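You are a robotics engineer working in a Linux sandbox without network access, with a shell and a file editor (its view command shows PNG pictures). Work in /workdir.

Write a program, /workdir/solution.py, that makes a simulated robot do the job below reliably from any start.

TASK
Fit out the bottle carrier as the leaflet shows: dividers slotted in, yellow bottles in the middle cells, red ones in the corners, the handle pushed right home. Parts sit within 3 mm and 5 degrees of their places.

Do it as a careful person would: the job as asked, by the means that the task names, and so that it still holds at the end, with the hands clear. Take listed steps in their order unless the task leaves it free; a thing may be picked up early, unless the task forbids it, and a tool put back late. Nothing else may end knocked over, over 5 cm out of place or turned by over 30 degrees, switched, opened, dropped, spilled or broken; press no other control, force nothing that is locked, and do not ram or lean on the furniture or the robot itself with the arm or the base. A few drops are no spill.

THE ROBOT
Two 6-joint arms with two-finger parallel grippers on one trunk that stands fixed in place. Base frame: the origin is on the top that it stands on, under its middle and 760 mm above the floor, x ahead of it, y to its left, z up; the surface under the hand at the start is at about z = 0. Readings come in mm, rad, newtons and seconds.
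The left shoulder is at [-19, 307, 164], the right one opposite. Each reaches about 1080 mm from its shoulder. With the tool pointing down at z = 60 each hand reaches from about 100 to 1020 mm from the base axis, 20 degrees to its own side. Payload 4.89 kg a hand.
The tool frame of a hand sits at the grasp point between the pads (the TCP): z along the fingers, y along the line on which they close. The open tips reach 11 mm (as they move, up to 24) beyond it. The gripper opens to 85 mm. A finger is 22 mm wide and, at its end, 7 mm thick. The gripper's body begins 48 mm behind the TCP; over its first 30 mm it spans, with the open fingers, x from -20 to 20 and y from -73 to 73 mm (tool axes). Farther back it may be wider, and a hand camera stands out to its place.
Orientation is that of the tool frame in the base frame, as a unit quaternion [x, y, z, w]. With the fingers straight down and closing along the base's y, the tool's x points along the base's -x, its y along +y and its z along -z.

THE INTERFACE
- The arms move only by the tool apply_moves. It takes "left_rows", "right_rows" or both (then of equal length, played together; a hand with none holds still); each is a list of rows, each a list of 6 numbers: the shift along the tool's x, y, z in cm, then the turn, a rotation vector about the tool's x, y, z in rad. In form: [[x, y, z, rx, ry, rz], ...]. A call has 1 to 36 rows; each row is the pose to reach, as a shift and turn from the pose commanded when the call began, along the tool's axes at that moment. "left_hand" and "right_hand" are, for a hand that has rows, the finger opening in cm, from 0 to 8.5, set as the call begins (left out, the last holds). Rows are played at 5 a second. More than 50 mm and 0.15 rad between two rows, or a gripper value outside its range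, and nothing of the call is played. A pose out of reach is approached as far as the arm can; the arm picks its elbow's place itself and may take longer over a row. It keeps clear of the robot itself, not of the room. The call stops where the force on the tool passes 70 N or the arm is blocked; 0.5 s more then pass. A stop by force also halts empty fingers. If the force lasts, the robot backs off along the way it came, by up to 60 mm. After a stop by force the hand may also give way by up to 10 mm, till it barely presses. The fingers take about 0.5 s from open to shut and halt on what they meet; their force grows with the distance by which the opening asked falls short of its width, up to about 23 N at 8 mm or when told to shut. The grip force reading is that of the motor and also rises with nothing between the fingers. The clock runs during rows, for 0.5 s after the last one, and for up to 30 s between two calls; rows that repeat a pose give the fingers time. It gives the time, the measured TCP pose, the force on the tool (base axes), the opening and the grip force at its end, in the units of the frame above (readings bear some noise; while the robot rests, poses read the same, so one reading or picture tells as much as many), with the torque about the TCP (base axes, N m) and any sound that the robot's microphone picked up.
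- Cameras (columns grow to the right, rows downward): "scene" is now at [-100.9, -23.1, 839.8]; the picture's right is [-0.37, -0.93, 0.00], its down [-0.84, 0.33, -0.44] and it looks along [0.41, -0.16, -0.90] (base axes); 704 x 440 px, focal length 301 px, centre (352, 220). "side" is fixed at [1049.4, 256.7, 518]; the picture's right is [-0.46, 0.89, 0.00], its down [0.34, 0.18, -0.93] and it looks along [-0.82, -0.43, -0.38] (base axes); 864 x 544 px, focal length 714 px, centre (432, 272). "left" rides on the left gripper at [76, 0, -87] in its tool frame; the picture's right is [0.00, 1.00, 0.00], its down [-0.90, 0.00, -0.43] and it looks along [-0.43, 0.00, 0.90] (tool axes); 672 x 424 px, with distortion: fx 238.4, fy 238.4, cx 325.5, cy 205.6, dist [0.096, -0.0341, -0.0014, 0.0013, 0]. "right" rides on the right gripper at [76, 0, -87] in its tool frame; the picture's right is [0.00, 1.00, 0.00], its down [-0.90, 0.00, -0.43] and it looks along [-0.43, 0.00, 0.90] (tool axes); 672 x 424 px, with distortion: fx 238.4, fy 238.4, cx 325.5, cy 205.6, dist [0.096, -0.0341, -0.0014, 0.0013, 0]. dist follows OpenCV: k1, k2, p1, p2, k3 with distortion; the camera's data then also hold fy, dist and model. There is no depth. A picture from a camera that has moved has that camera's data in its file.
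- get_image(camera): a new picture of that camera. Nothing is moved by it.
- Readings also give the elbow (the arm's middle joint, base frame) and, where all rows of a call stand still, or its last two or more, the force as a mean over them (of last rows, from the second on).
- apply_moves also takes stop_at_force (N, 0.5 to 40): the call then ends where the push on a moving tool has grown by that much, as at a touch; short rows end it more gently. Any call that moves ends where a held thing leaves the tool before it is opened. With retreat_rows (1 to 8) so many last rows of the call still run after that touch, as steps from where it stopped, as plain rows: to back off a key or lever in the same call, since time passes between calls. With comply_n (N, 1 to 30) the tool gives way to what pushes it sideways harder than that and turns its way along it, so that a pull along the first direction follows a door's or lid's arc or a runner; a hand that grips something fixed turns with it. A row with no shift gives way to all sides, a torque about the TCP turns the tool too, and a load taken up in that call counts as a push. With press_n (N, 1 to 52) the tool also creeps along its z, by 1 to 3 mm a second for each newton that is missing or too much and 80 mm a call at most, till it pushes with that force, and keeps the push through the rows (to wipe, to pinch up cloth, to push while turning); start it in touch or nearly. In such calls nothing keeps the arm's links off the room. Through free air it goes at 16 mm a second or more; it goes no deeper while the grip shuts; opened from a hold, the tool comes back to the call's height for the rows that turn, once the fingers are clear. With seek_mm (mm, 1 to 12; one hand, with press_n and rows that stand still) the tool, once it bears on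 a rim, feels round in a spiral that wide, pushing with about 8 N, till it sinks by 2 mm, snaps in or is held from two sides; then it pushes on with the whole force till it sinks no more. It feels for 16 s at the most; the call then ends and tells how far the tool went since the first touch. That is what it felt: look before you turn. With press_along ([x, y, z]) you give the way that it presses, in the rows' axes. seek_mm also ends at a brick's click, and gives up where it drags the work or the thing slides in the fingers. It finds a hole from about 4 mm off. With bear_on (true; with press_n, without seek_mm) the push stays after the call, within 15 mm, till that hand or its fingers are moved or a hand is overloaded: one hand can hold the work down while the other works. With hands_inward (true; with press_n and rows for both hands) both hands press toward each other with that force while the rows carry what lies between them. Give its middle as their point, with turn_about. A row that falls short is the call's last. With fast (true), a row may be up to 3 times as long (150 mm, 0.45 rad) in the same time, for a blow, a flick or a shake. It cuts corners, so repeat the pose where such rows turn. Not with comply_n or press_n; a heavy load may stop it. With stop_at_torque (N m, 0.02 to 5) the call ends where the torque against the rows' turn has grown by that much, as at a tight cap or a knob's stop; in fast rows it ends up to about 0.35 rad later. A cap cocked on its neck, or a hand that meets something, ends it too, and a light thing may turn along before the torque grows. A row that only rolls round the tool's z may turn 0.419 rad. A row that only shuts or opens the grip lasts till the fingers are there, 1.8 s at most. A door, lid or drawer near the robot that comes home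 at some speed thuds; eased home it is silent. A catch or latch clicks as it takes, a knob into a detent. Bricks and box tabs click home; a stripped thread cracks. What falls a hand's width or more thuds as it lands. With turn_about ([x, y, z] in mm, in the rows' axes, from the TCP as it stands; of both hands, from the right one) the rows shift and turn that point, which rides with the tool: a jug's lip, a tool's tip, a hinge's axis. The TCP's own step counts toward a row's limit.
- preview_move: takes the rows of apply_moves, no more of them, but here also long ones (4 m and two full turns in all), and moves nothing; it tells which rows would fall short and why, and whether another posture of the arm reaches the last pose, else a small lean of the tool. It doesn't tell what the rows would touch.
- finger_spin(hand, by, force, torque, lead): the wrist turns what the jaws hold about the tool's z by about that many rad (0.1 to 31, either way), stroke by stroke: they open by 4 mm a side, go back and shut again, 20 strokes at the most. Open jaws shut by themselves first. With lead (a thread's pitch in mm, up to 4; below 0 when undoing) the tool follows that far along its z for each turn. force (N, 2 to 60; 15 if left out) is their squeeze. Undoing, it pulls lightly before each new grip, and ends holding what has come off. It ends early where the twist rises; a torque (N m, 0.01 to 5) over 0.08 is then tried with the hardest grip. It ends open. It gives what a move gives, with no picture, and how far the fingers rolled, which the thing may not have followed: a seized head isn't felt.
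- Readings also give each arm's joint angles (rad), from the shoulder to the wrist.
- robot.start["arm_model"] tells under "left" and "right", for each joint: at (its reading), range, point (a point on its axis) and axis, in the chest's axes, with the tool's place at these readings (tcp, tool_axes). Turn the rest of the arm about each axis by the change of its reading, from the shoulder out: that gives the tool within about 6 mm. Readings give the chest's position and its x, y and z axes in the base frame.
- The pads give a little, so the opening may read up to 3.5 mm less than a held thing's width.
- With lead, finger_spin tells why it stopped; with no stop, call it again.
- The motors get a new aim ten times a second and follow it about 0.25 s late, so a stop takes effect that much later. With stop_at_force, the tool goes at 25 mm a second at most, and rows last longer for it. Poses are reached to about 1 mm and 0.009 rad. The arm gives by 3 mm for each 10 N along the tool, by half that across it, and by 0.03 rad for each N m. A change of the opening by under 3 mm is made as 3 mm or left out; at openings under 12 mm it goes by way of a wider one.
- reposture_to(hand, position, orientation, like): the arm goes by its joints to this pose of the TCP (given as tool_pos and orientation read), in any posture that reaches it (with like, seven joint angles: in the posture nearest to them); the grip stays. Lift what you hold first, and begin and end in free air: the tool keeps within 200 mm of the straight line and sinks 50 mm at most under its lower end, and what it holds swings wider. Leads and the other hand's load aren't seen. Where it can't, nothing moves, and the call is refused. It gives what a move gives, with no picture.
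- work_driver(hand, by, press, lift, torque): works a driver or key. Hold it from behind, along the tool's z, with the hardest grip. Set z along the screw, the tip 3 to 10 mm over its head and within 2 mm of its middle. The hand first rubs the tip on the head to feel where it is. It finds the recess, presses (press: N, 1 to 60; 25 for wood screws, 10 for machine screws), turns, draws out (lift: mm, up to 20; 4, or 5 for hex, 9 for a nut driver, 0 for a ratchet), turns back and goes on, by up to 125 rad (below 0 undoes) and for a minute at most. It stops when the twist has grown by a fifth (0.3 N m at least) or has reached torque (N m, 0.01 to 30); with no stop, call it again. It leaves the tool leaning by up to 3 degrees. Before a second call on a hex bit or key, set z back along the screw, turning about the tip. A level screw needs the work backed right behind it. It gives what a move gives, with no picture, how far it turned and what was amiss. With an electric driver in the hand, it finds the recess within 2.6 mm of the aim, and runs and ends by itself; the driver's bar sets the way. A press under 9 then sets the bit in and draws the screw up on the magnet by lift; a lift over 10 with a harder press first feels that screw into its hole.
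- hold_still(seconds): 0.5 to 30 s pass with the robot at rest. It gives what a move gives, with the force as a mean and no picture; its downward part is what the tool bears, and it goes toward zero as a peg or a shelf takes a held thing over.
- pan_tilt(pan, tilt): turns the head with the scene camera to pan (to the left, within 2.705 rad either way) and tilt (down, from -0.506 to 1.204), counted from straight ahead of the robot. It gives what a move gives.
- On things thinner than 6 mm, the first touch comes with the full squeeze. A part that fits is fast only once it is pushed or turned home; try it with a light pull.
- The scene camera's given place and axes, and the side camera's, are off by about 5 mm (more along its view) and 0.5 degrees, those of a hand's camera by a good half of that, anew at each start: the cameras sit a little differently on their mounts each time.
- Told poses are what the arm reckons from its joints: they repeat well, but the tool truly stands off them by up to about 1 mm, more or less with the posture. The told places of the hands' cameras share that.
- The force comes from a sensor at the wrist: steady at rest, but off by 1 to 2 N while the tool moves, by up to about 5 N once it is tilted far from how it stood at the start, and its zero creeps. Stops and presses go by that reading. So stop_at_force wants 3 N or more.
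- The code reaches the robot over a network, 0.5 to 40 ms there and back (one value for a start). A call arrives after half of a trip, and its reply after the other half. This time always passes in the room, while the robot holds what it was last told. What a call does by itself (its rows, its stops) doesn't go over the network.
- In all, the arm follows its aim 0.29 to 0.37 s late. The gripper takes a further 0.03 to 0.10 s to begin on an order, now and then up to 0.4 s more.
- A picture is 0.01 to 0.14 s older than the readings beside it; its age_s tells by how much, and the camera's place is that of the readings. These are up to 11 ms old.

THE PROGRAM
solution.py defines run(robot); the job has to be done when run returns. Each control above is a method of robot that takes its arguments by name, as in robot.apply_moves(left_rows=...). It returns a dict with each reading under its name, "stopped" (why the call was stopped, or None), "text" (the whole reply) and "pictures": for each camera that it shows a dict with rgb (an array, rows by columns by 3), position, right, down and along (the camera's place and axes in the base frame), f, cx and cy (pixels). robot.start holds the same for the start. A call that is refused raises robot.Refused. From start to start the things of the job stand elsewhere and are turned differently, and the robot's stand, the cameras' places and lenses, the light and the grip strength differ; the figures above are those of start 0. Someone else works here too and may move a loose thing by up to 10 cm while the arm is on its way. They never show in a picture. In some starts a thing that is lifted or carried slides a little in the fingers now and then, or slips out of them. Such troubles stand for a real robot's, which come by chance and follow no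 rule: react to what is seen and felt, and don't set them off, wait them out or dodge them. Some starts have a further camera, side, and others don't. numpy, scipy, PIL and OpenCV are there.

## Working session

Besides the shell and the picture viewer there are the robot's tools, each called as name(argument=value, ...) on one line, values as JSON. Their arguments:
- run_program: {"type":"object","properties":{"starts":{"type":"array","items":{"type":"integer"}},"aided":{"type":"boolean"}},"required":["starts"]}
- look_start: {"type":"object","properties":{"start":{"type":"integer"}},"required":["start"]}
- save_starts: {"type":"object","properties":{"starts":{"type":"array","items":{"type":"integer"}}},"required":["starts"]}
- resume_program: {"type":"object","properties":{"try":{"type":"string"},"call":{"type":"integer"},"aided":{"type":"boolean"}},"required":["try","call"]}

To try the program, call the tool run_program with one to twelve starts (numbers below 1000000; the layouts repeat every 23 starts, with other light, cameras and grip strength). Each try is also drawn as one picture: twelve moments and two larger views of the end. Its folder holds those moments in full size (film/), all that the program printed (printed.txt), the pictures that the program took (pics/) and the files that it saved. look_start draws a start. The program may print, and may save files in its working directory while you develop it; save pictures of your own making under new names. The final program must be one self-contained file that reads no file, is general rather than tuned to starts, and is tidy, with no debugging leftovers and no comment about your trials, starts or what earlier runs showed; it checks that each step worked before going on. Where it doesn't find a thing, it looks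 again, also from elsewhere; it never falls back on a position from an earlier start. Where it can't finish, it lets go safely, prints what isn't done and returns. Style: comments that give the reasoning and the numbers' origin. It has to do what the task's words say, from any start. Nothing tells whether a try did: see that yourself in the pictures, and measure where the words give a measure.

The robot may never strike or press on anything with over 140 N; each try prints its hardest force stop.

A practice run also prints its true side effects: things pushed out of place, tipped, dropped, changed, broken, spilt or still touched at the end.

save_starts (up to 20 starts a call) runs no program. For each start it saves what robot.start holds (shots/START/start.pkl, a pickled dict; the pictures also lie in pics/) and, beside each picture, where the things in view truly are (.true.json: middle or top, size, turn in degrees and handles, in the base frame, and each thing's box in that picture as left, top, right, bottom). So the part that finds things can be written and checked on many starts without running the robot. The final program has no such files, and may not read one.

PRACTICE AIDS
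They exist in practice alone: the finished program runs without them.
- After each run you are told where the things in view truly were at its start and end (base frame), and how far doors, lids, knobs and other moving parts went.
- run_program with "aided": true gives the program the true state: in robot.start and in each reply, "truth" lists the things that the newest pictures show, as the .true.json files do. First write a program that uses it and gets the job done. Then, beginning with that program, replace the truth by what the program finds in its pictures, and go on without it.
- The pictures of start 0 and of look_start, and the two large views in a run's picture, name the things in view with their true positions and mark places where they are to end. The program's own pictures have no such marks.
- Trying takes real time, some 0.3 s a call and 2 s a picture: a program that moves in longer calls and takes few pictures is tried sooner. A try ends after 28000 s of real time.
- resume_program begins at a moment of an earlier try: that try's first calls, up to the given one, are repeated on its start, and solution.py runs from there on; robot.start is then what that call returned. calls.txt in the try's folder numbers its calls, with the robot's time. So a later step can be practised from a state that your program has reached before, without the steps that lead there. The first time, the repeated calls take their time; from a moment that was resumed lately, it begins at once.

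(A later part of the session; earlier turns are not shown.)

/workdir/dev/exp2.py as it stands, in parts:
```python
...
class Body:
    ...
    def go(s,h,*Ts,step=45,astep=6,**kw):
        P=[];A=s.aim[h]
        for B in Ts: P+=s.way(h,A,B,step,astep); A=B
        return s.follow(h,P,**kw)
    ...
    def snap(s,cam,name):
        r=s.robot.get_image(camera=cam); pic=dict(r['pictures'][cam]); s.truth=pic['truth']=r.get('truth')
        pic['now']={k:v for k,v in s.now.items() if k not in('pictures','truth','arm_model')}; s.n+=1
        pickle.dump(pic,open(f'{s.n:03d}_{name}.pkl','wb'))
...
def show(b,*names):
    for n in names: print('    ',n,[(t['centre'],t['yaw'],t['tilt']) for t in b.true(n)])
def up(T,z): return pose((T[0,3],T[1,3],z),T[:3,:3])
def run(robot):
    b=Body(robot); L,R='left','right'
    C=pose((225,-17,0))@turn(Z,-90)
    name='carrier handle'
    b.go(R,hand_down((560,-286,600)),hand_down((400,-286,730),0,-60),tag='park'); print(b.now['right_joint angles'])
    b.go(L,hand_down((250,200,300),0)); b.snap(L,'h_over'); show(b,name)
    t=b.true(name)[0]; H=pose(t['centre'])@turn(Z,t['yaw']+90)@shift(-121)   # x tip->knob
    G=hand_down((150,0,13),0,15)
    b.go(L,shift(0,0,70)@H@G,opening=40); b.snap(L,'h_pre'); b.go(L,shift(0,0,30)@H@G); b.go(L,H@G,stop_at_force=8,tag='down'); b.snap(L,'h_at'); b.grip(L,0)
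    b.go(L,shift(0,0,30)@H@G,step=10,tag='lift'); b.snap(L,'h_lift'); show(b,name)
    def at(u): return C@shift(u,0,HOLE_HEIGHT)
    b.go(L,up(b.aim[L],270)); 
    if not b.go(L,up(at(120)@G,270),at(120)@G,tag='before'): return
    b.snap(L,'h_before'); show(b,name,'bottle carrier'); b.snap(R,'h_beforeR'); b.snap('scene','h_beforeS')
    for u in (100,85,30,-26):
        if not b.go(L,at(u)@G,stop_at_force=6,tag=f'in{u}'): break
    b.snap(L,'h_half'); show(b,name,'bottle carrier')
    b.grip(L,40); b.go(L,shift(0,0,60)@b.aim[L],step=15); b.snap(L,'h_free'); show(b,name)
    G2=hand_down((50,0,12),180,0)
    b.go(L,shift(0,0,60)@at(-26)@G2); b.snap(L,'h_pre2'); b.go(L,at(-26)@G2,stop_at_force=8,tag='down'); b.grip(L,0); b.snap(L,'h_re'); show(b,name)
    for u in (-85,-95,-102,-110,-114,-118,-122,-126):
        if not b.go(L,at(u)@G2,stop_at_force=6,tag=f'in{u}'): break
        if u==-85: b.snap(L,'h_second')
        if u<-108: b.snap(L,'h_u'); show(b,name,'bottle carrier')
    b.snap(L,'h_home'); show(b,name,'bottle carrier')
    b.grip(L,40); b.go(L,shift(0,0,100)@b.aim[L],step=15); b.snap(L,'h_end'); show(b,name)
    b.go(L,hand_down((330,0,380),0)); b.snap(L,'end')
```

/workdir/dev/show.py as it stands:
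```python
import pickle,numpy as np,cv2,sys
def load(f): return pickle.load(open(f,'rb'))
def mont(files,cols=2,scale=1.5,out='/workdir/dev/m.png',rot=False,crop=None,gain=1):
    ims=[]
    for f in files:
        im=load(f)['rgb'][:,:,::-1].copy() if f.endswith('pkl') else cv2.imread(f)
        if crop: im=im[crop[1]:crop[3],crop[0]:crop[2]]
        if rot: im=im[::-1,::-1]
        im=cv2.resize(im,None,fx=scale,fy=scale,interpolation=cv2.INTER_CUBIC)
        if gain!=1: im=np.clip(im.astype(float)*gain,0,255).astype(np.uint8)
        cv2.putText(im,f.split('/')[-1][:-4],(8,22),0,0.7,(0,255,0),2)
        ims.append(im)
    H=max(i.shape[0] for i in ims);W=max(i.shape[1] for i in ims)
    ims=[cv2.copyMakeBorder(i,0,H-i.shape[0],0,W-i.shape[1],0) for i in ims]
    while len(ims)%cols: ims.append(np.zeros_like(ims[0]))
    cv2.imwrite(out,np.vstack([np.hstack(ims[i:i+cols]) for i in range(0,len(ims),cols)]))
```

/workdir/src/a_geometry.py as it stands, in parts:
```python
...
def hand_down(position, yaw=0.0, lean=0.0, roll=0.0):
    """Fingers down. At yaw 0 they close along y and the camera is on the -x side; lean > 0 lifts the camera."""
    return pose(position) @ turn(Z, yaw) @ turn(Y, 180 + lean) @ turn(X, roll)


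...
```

```bash
cd /workdir; python - <<'E'
s=open('dev/exp2.py').read()
s=s.replace("G=hand_down((150,0,13),0,15)","G=hand_down((160,0,13),0,15)").replace("for u in (100,85,30,-26):","for u in (100,85,30,-33):").replace("at(-26)","at(-33)")
s=s.replace("""    for u in (-85,-95,-102,-110,-114,-118,-122,-126):
        if not b.go(L,at(u)@G2,stop_at_force=6,tag=f'in{u}'): break
        if u==-85: b.snap(L,'h_second')
        if u<-108: b.snap(L,'h_u'); show(b,name,'bottle carrier')
""","""    for u in (-85,-95,-102,-110,-114,-118,-122,-126):
        if not b.go(L,at(u)@G2,stop_at_force=6,tag=f'in{u}'): break
        if u==-85: b.snap(L,'h_second')
        if u<-108: b.snap(L,'h_u'); show(b,name,'bottle carrier')
    print(b.now['text']); b.snap(L,'h_stop'); show(b,name,'bottle carrier')
    for f in (6,6,6):
        b.go(L,at(-128)@G2,stop_at_force=f,tag=f'push'); b.snap(L,'h_stop'); show(b,name,'bottle carrier'); print([l for l in b.now['text'].split('\\n') if not l.startswith(('left_','right_','chest','head'))])
""").replace("b.snap(R,'h_beforeR'); b.snap('scene','h_beforeS')","")
s=s.replace("b.snap(L,'h_free'); show(b,name)","b.snap(L,'h_free'); show(b,name); b.go(L,hand_down((280,-90,290),0)); b.snap(L,'h_side'); show(b,name)")
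open('dev/exp2.py','w').write(s)
E
cat src/a_geometry.py src/b_parts.py src/c_arm.py dev/exp2.py > solution.py
```

```text
(no output)
```

resume_program(try="006_start12", call=229, aided=true)

```text
start 12: the program ran to its end; ended at 495 s after 53 calls; force stops 0; side effects: none; picture: runs/011_start12/film.png
truly, at the start (base frame, mm): long divider middle [390.0, 248.0, 52.0], turned -92.0 degrees; short divider middle [267.0, 262.0, 60.0], turned -2.0 degrees; short divider middle [265.0, 172.0, 60.0], turned -2.0 degrees; carrier handle middle [163.0, 254.0, 31.0], turned 178.0 degrees; small red bottle middle [317.0, -287.0, 97.0], turned -107.0 degrees; small yellow bottle middle [317.0, -375.0, 97.0], turned -90.0 degrees; small red bottle middle [317.0, -199.0, 97.0], turned -73.0 degrees; small red bottle middle [223.0, -375.0, 97.0], turned -107.0 degrees; small yellow bottle middle [223.0, -199.0, 97.0], turned -90.0 degrees; small red bottle middle [223.0, -287.0, 97.0], turned -73.0 degrees; bottle carrier leaflet middle [546.0, -378.0, 133.0], turned -92.0 degrees; glass middle [606.0, 222.0, 45.0], turned 173.0 degrees; water carafe middle [610.0, 328.0, 105.0], turned 180.0 degrees; bottle board middle [270.0, -287.0, 7.0], turned -90.0 degrees; divider board middle [285.0, 251.0, 19.0], turned -92.0 degrees; bottle carrier middle [225.0, -17.0, 110.0], turned -90.0 degrees
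truly, at the end (base frame, mm): long divider middle [225.0, -13.0, 46.0], turned -90.0 degrees; short divider middle [226.0, 20.0, 54.0], turned 0.0 degrees; short divider middle [226.0, -46.0, 54.0], turned 0.0 degrees; carrier handle middle [225.0, -17.0, 199.0], turned 180.0 degrees; small red bottle middle [192.0, -79.0, 91.0], turned 13.0 degrees; small yellow bottle middle [191.0, -13.0, 91.0], turned 30.0 degrees; small red bottle middle [258.0, -79.0, 91.0], turned -28.0 degrees; small red bottle middle [192.0, 54.0, 91.0], turned 133.0 degrees; small yellow bottle middle [258.0, -11.0, 91.0], turned -90.0 degrees; small red bottle middle [258.0, 54.0, 91.0], turned -103.0 degrees; bottle carrier middle [225.0, -13.0, 110.0], turned -90.0 degrees; divider board middle [285.0, 251.0, 19.0], turned -92.0 degrees
 (left hand): the force on the tool changed by as much as was asked; the commanded pose now lies on the row's line, as far along as the tool got
     carrier handle [([225.0, -20.0, 199.0], -180.0, 90)]
     bottle carrier [([225.0, -17.0, 110.0], -90.0, 0)]
push       t481.9 p[224.7, 51.7, 213.5] e[-0.3, -9.3, 1.5] r[-0.4, -0.2, -0.2] F[0.3, 0.1, 0.7] M[-0.1, 0.03, -0.01] w15.5 g41.7 stopped in row 2 (left hand): the force on the tool changed by as much as was asked; the commanded pose now lies on the row's line, as far along as the tool got 
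     carrier handle [([225.0, -19.0, 200.0], 180.0, 90)]
     bottle carrier [([225.0, -15.0, 110.0], -90.0, 0)]
['t: 481.9', "left joints allow a turn about the tool's z of: [5.411, -0.524]", "stopped in row 2 (left hand): the force on the tool changed by as much as was asked; the commanded pose now lies on the row's line, as far along as the tool got"]
push       t483.0 p[224.4, 53.1, 213.2] e[-0.6, -7.9, 1.2] r[-0.6, -0.2, 0.0] F[0.3, -0.5, -0.2] M[0.08, 0.04, 0.0] w15.5 g42.2 stopped in row 3 (left hand): the force on the tool changed by as much as was asked; the commanded pose now lies on the row's line, as far along as the tool got 
     carrier handle [([225.0, -18.0, 200.0], 180.0, 90)]
     bottle carrier [([225.0, -14.0, 110.0], -90.0, 0)]
['t: 483.0', "left joints allow a turn about the tool's z of: [5.411, -0.524]", "stopped in row 3 (left hand): the force on the tool changed by as much as was asked; the commanded pose now lies on the row's line, as far along as the tool got"]
push       t484.0 p[224.6, 54.6, 213.1] e[-0.4, -6.4, 1.1] r[-0.5, -0.2, -0.1] F[0.1, -0.2, 0.1] M[0.02, 0.04, -0.01] w15.5 g41.8 stopped in row 3 (left hand): the force on the tool changed by as much as was asked; the commanded pose now lies on the row's line, as far along as the tool got 
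     carrier handle [([225.0, -17.0, 199.0], 180.0, 90)]
     bottle carrier [([225.0, -13.0, 110.0], -90.0, 0)]
['t: 484.0', "left joints allow a turn about the tool's z of: [5.411, -0.698]", "stopped in row 3 (left hand): the force on the tool changed by as much as was asked; the commanded pose now lies on the row's line, as far along as the tool got"]
     carrier handle [([225.0, -17.0, 199.0], -180.0, 90)]
     bottle carrier [([225.0, -13.0, 110.0], -90.0, 0)]
grip       t485.7 p[224.6, 54.5, 213.1] e[0.0, -0.1, 0.0] r[0.0, 0.0, 0.0] F[0.3, -0.2, -0.1] M[0.03, 0.04, 0.0] w39.9 g0.0  
     carrier handle [([225.0, -17.0, 199.0], 180.0, 90)]
```

```bash
cd /workdir; cut -c1-330 runs/011_start12/printed.txt | tail -n +2
```

```text
park       t414.7 p[399.5, -285.2, 729.7] e[-0.5, 0.8, -0.3] r[-0.4, -0.1, 0.2] F[4.6, 3.6, -1.1] M[-0.21, 0.19, -0.36] w45.9 g0.0  
[0.005, -0.567, 0.0, 1.475, 1.955, 1.574, -0.005]
     carrier handle [([163.0, 254.0, 31.0], 178.0, 90)]
down       t429.7 p[161.8, 215.3, 44.2] e[0.2, 0.3, 0.2] r[-0.1, 0.0, 0.0] F[0.3, -0.3, -0.1] M[0.07, 0.06, 0.04] w39.9 g0.1  
grip       t431.4 p[161.8, 215.3, 44.2] e[0.2, 0.3, 0.2] r[-0.1, 0.0, 0.0] F[0.3, 0.0, 0.3] M[0.03, 0.05, 0.03] w15.5 g41.9  
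lift       t433.4 p[161.4, 215.5, 73.9] e[-0.2, 0.5, -0.1] r[-0.3, 0.0, 0.0] F[0.0, -0.1, -0.7] M[0.04, 0.02, 0.01] w15.5 g41.6  
     carrier handle [([163.0, 254.0, 61.0], 178.0, 90)]
before     t441.1 p[223.6, -296.4, 214.2] e[-1.4, 0.6, 1.2] r[-0.3, 0.1, 0.0] F[-0.2, 0.3, -0.3] M[-0.05, -0.02, 0.02] w15.5 g41.8  
     carrier handle [([224.0, -257.0, 201.0], 180.0, 90)]
     bottle carrier [([225.0, -17.0, 110.0], -90.0, 0)]
in100      t442.8 p[223.9, -276.8, 214.0] e[-1.1, 0.2, 1.0] r[-0.3, -0.0, -0.3] F[0.7, -0.2, -0.5] M[-0.03, 0.0, -0.08] w15.5 g41.8  
in85       t444.2 p[223.9, -261.6, 213.8] e[-1.1, 0.4, 0.8] r[-0.3, -0.0, -0.3] F[1.0, -0.6, -0.3] M[0.05, 0.03, -0.08] w15.5 g41.3  
in30       t447.2 p[224.3, -206.7, 214.0] e[-0.7, 0.3, 1.0] r[-0.3, -0.0, -0.3] F[1.3, -0.9, -0.7] M[0.05, -0.01, -0.08] w15.5 g41.6  
in-33      t450.6 p[224.6, -143.3, 213.4] e[-0.4, 0.7, 0.4] r[-0.3, -0.1, -0.1] F[2.8, 0.4, -0.8] M[-0.03, -0.04, -0.05] w15.5 g42.1  
     carrier handle [([225.0, -104.0, 200.0], 180.0, 90)]
     bottle carrier [([225.0, -17.0, 110.0], -90.0, 0)]
grip       t452.3 p[223.5, -143.2, 213.5] e[-1.5, 0.8, 0.5] r[-0.3, -0.1, -0.1] F[0.2, 0.1, -0.5] M[0.03, 0.04, 0.03] w39.9 g0.0  
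     carrier handle [([225.0, -104.0, 199.0], -180.0, 90)]
     carrier handle [([225.0, -104.0, 199.0], -180.0, 90)]
down       t469.1 p[224.3, -33.6, 213.0] e[-0.7, 0.4, 1.0] r[-0.2, -0.1, -0.2] F[0.4, -0.4, 0.6] M[0.05, 0.06, 0.01] w39.9 g0.1  
grip       t470.7 p[224.3, -33.6, 213.0] e[-0.7, 0.4, 1.0] r[-0.2, -0.2, -0.2] F[0.5, -0.2, 0.8] M[0.01, 0.06, 0.01] w15.5 g41.5  
     carrier handle [([225.0, -104.0, 199.0], -179.0, 90)]
in-85      t473.6 p[224.1, 18.4, 212.6] e[-0.9, 0.4, 0.6] r[-0.3, -0.2, 0.0] F[0.6, -1.1, 0.2] M[0.06, -0.01, 0.07] w15.5 g42.1  
in-95      t474.9 p[224.3, 28.6, 212.3] e[-0.7, 0.6, 0.3] r[-0.3, -0.2, 0.0] F[0.4, -0.6, 0.1] M[0.09, -0.02, 0.06] w15.5 g41.7  
in-102     t476.1 p[224.5, 35.4, 213.4] e[-0.5, 0.4, 1.4] r[-0.0, -0.2, -0.2] F[0.8, -1.6, 2.4] M[0.2, -0.03, -0.02] w15.5 g41.5  
in-110     t477.4 p[224.5, 42.9, 213.2] e[-0.5, -0.1, 1.2] r[-0.0, -0.3, 0.0] F[2.0, -2.6, 3.2] M[0.16, -0.04, 0.02] w15.5 g42.1  
     carrier handle [([225.0, -28.0, 199.0], -180.0, 90)]
     bottle carrier [([225.0, -17.0, 110.0], -90.0, 0)]
in-114     t478.6 p[224.5, 47.4, 213.3] e[-0.5, 0.4, 1.3] r[-0.0, -0.3, 0.0] F[2.1, -1.8, 3.9] M[0.2, -0.03, 0.06] w15.5 g42.1  
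     carrier handle [([225.0, -23.0, 199.0], -180.0, 90)]
     bottle carrier [([225.0, -17.0, 110.0], -90.0, 0)]
in-118     t479.9 p[224.5, 50.9, 213.2] e[-0.5, -0.1, 1.2] r[-0.1, -0.2, 0.0] F[0.0, -3.4, 3.1] M[0.0, -0.04, 0.17] w15.5 g41.9  
     carrier handle [([225.0, -20.0, 199.0], -180.0, 90)]
     bottle carrier [([225.0, -17.0, 110.0], -90.0, 0)]
in-122     t481.0 p[224.5, 51.2, 213.2] e[-0.5, -3.8, 1.2] r[-0.3, -0.2, 0.0] F[0.5, -1.0, 0.6] M[0.06, -0.02, 0.1] w15.5 g41.9 stopped in row 3 (left hand): the force on the tool changed by as much as was asked; the commanded pose now lies on the row's line, as far along as the tool got 
t: 481.0
left_tool_pos: [224.5, 51.2, 213.2]
left_orientation: [-0.707, 0.707, -0.003, -0.001]
left_force: [0.5, -1.0, 0.6]
left_torque: [0.06, -0.02, 0.1]
left_width: 15.5
left_grip_force: 41.9
left_joint angles: [0.812, -0.218, 0.0, 2.112, 1.897, 1.569, 2.384]
left_elbow: [-8.8, 482.0, 579.1]
right_tool_pos: [399.5, -285.2, 729.7]
right_orientation: [-0.004, 0.866, -0.001, 0.5]
right_force: [4.7, 3.6, -1.2]
right_torque: [-0.2, 0.19, -0.36]
right_width: 45.9
right_grip_force: 0.1
right_joint angles: [0.005, -0.567, 0.0, 1.475, 1.955, 1.574, -0.005]
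right_elbow: [-168.0, -414.0, 523.2]
left joints allow a turn about the tool's z of: [5.411, -0.524]
chest position: [0.0, 0.1, 164.0]
chest axes: [[1.0, 0.0, 0.0], [0.0, 1.0, 0.0], [0.0, 0.0, 1.0]]
head pan, tilt: [-0.122, 1.11]
stopped in row 3 (left hand): the force on the tool changed by as much as was asked; the commanded pose now lies on the row's line, as far along as the tool got
     carrier handle [([225.0, -20.0, 199.0], -180.0, 90)]
     bottle carrier [([225.0, -17.0, 110.0], -90.0, 0)]
push       t481.9 p[224.7, 51.7, 213.5] e[-0.3, -9.3, 1.5] r[-0.4, -0.2, -0.2] F[0.3, 0.1, 0.7] M[-0.1, 0.03, -0.01] w15.5 g41.7 stopped in row 2 (left hand): the force on the tool changed by as much as was asked; the commanded pose now lies on the row's line, as far along as the tool got 
     carrier handle [([225.0, -19.0, 200.0], 180.0, 90)]
     bottle carrier [([225.0, -15.0, 110.0], -90.0, 0)]
['t: 481.9', "left joints allow a turn about the tool's z of: [5.411, -0.524]", "stopped in row 2 (left hand): the force on the tool changed by as much as was asked; the commanded pose now lies on the row's line, as far along as the tool got"]
push       t483.0 p[224.4, 53.1, 213.2] e[-0.6, -7.9, 1.2] r[-0.6, -0.2, 0.0] F[0.3, -0.5, -0.2] M[0.08, 0.04, 0.0] w15.5 g42.2 stopped in row 3 (left hand): the force on the tool changed by as much as was asked; the commanded pose now lies on the row's line, as far along as the tool got 
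     carrier handle [([225.0, -18.0, 200.0], 180.0, 90)]
     bottle carrier [([225.0, -14.0, 110.0], -90.0, 0)]
['t: 483.0', "left joints allow a turn about the tool's z of: [5.411, -0.524]", "stopped in row 3 (left hand): the force on the tool changed by as much as was asked; the commanded pose now lies on the row's line, as far along as the tool got"]
push       t484.0 p[224.6, 54.6, 213.1] e[-0.4, -6.4, 1.1] r[-0.5, -0.2, -0.1] F[0.1, -0.2, 0.1] M[0.02, 0.04, -0.01] w15.5 g41.8 stopped in row 3 (left hand): the force on the tool changed by as much as was asked; the commanded pose now lies on the row's line, as far along as the tool got 
     carrier handle [([225.0, -17.0, 199.0], 180.0, 90)]
     bottle carrier [([225.0, -13.0, 110.0], -90.0, 0)]
['t: 484.0', "left joints allow a turn about the tool's z of: [5.411, -0.698]", "stopped in row 3 (left hand): the force on the tool changed by as much as was asked; the commanded pose now lies on the row's line, as far along as the tool got"]
     carrier handle [([225.0, -17.0, 199.0], -180.0, 90)]
     bottle carrier [([225.0, -13.0, 110.0], -90.0, 0)]
grip       t485.7 p[224.6, 54.5, 213.1] e[0.0, -0.1, 0.0] r[0.0, 0.0, 0.0] F[0.3, -0.2, -0.1] M[0.03, 0.04, 0.0] w39.9 g0.0  
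     carrier handle [([225.0, -17.0, 199.0], 180.0, 90)]
```

```bash
cd /workdir; ls runs/011_start12 runs/011_start12/film; python -c "
import sys; sys.path.insert(0,'dev')
from show import *
import glob
f=sorted(glob.glob('runs/011_start12/*.pkl'))
mont([x for x in f if 'side' in x or 'end' in x or 'free' in x],2,1.45)
"
```

```text
runs/011_start12:
001_h_over.pkl
002_h_pre.pkl
003_h_at.pkl
004_h_lift.pkl
005_h_before.pkl
006_h_half.pkl
007_h_free.pkl
008_h_side.pkl
009_h_pre2.pkl
010_h_re.pkl
011_h_second.pkl
012_h_u.pkl
013_h_u.pkl
014_h_u.pkl
015_h_stop.pkl
016_h_stop.pkl
017_h_stop.pkl
018_h_stop.pkl
019_h_home.pkl
020_h_end.pkl
021_end.pkl
calls.txt
film
film.png
pics
printed.txt
solution.py

runs/011_start12/film:
00_403s.png
01_403s.png
02_426s.png
03_426s.png
04_426s.png
05_451s.png
06_451s.png
07_475s.png
08_475s.png
09_475s.png
10_495s.png
11_495s.png
```

View /workdir/dev/m.png

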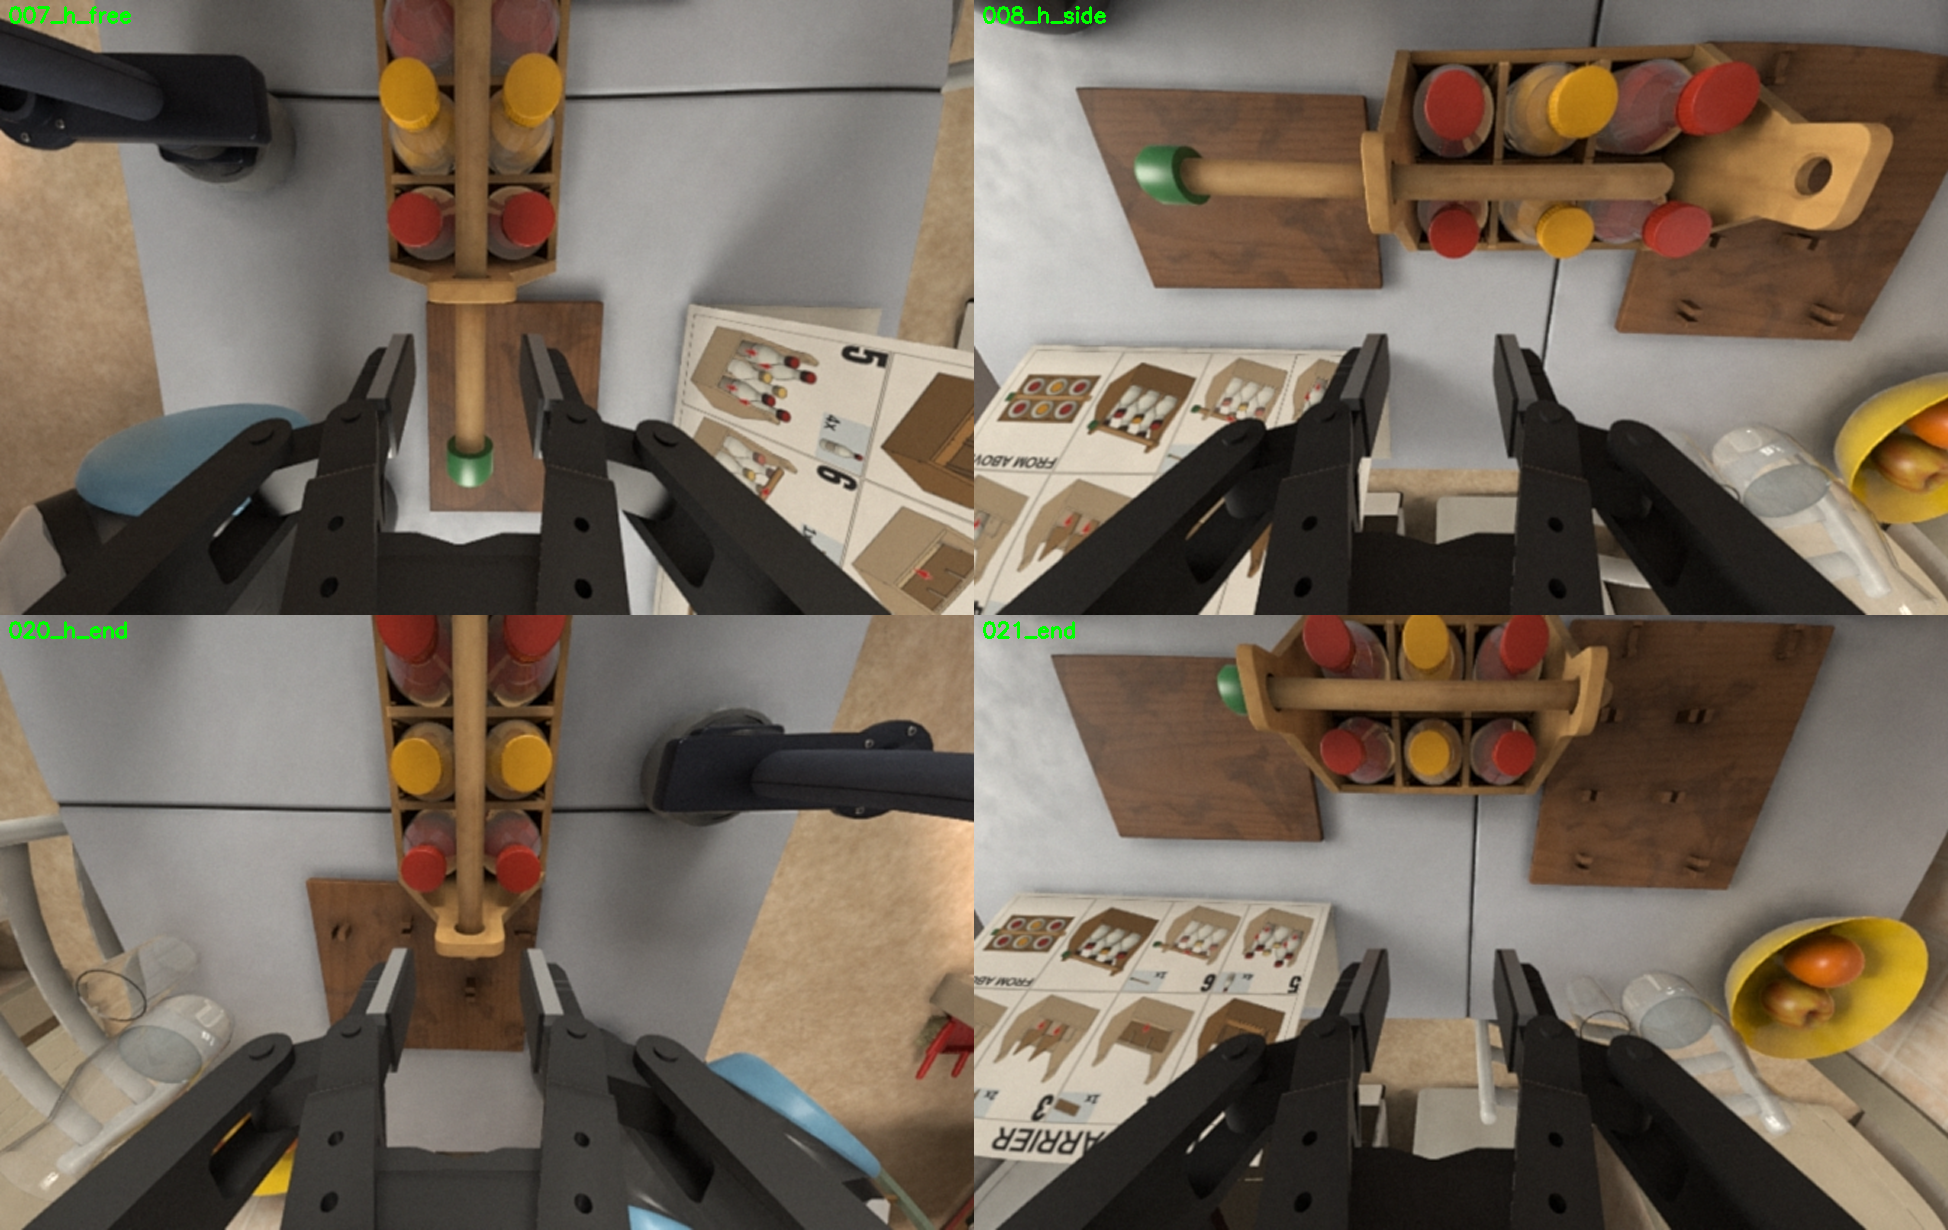

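View /workdir/runs/011_start12/film.png

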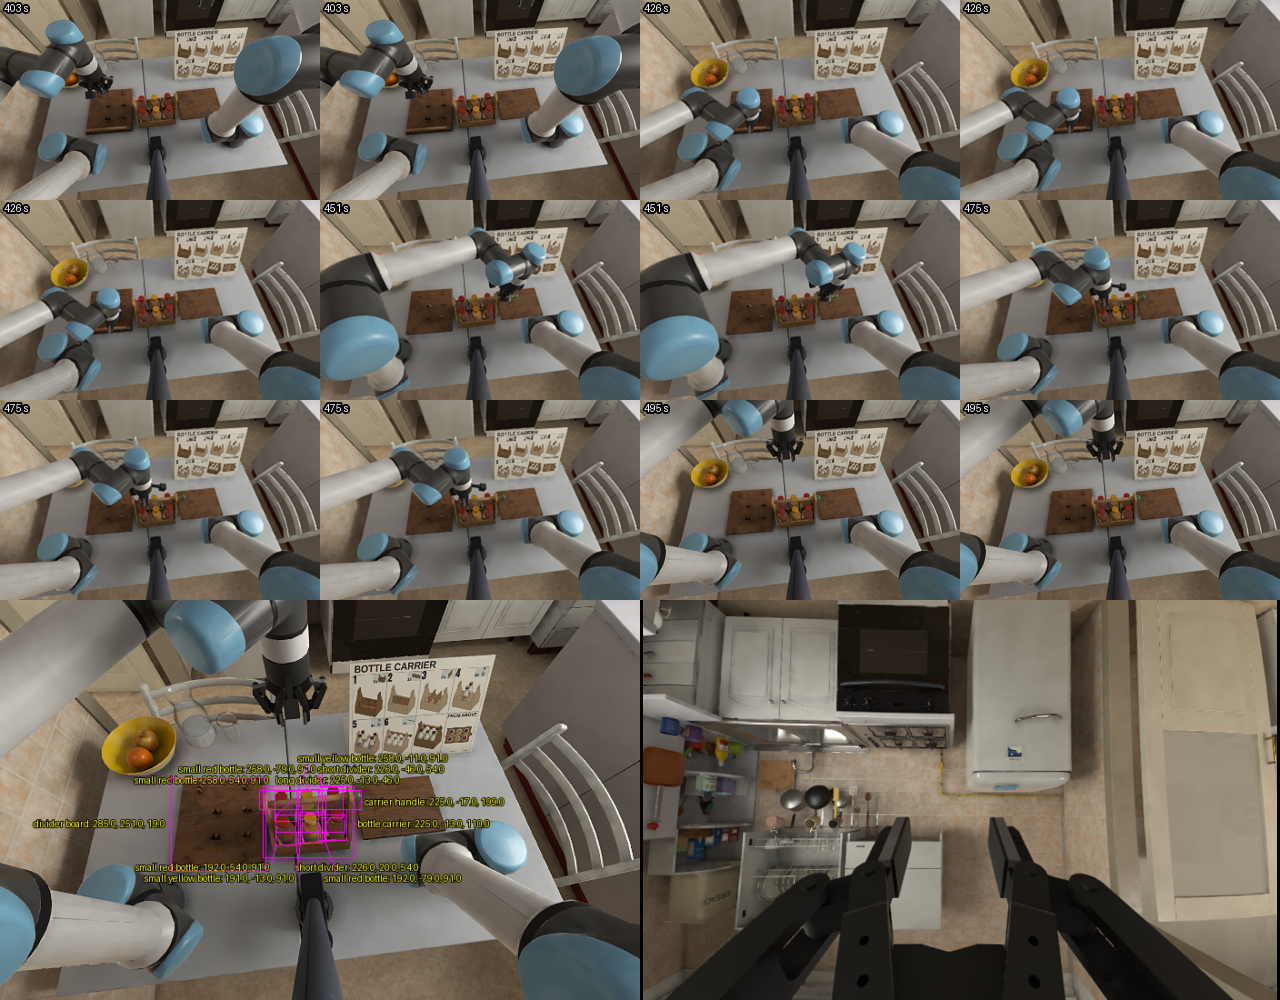

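```bash
cd /workdir; tail -3 runs/011_start12/calls.txt; python - <<'E'
s=open('dev/exp2.py').read()
a=s.index("def run(robot):")
s=s[:a]+'''def run(robot):
    b=Body(robot); L,R='left','right'
    b.go(L,hand_down((301,-119,290),0),hand_down((301,-119,235),0)); b.snap(L,'knob')
    b.go(L,hand_down((301,-119,290),0),hand_down((301,93,290),0),hand_down((301,93,235),0)); b.snap(L,'tip'); show(b,'carrier handle','bottle carrier')
'''
open('dev/exp3.py','w').write(s)
E
cat src/a_geometry.py src/b_parts.py src/c_arm.py dev/exp3.py > solution.py
```

```text
280 488.9 s get_image
281 494.8 s apply_moves
282 494.8 s get_image
```

resume_program(try="011_start12", call=282, aided=true)

```text
start 12: the program ran to its end; ended at 502 s after 4 calls; force stops 0; side effects: none; picture: runs/012_start12/film.png
truly, at the start (base frame, mm): long divider middle [390.0, 248.0, 52.0], turned -92.0 degrees; short divider middle [267.0, 262.0, 60.0], turned -2.0 degrees; short divider middle [265.0, 172.0, 60.0], turned -2.0 degrees; carrier handle middle [163.0, 254.0, 31.0], turned 178.0 degrees; small red bottle middle [317.0, -287.0, 97.0], turned -107.0 degrees; small yellow bottle middle [317.0, -375.0, 97.0], turned -90.0 degrees; small red bottle middle [317.0, -199.0, 97.0], turned -73.0 degrees; small red bottle middle [223.0, -375.0, 97.0], turned -107.0 degrees; small yellow bottle middle [223.0, -199.0, 97.0], turned -90.0 degrees; small red bottle middle [223.0, -287.0, 97.0], turned -73.0 degrees; bottle carrier leaflet middle [546.0, -378.0, 133.0], turned -92.0 degrees; glass middle [606.0, 222.0, 45.0], turned 173.0 degrees; water carafe middle [610.0, 328.0, 105.0], turned 180.0 degrees; bottle board middle [270.0, -287.0, 7.0], turned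 -90.0 degrees; divider board middle [285.0, 251.0, 19.0], turned -92.0 degrees; bottle carrier middle [225.0, -17.0, 110.0], turned -90.0 degrees
truly, at the end (base frame, mm): long divider middle [225.0, -13.0, 46.0], turned -90.0 degrees; short divider middle [226.0, 20.0, 54.0], turned 0.0 degrees; short divider middle [226.0, -46.0, 54.0], turned 0.0 degrees; carrier handle middle [225.0, -17.0, 199.0], turned 180.0 degrees; small red bottle middle [192.0, -79.0, 91.0], turned 13.0 degrees; small yellow bottle middle [191.0, -13.0, 91.0], turned 30.0 degrees; small red bottle middle [258.0, -79.0, 91.0], turned -28.0 degrees; small red bottle middle [192.0, 54.0, 91.0], turned 133.0 degrees; small yellow bottle middle [258.0, -11.0, 91.0], turned -90.0 degrees; small red bottle middle [258.0, 54.0, 91.0], turned -103.0 degrees; bottle carrier middle [225.0, -13.0, 110.0], turned -90.0 degrees; divider board middle [285.0, 251.0, 19.0], turned -92.0 degrees; glass middle [606.0, 222.0, 45.0], turned 173.0 degrees; water carafe middle [610.0, 328.0, 105.0], turned 180.0 degrees; bottle board middle [270.0, -287.0, 7.0], turned -90.0 degrees
['stopped', 'text', 't', 'left_tool_pos', 'left_orientation', 'left_force', 'left_torque', 'left_width', 'left_grip_force', 'left_joint angles', 'left_elbow', 'right_tool_pos', 'right_orientation', 'right_force', 'right_torque', 'right_width', 'right_grip_force', 'right_joint angles', 'right_elbow', 'chest position', 'chest axes', 'head pan, tilt', 'taken', 'truth', 'pictures', 'arm_model']
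     carrier handle [([225.0, -17.0, 199.0], 180.0, 90)]
     bottle carrier [([225.0, -13.0, 110.0], -90.0, 0)]
```

```bash
cd /workdir; python -c "
import sys; sys.path.insert(0,'dev')
from show import *
import glob
f=sorted(glob.glob('runs/012_start12/*.pkl'))
mont(f,2,2.8,crop=(160,0,500,260))
"; tail -3 runs/012_start12/printed.txt
```

```text
['stopped', 'text', 't', 'left_tool_pos', 'left_orientation', 'left_force', 'left_torque', 'left_width', 'left_grip_force', 'left_joint angles', 'left_elbow', 'right_tool_pos', 'right_orientation', 'right_force', 'right_torque', 'right_width', 'right_grip_force', 'right_joint angles', 'right_elbow', 'chest position', 'chest axes', 'head pan, tilt', 'taken', 'truth', 'pictures', 'arm_model']
     carrier handle [([225.0, -17.0, 199.0], 180.0, 90)]
     bottle carrier [([225.0, -13.0, 110.0], -90.0, 0)]
```

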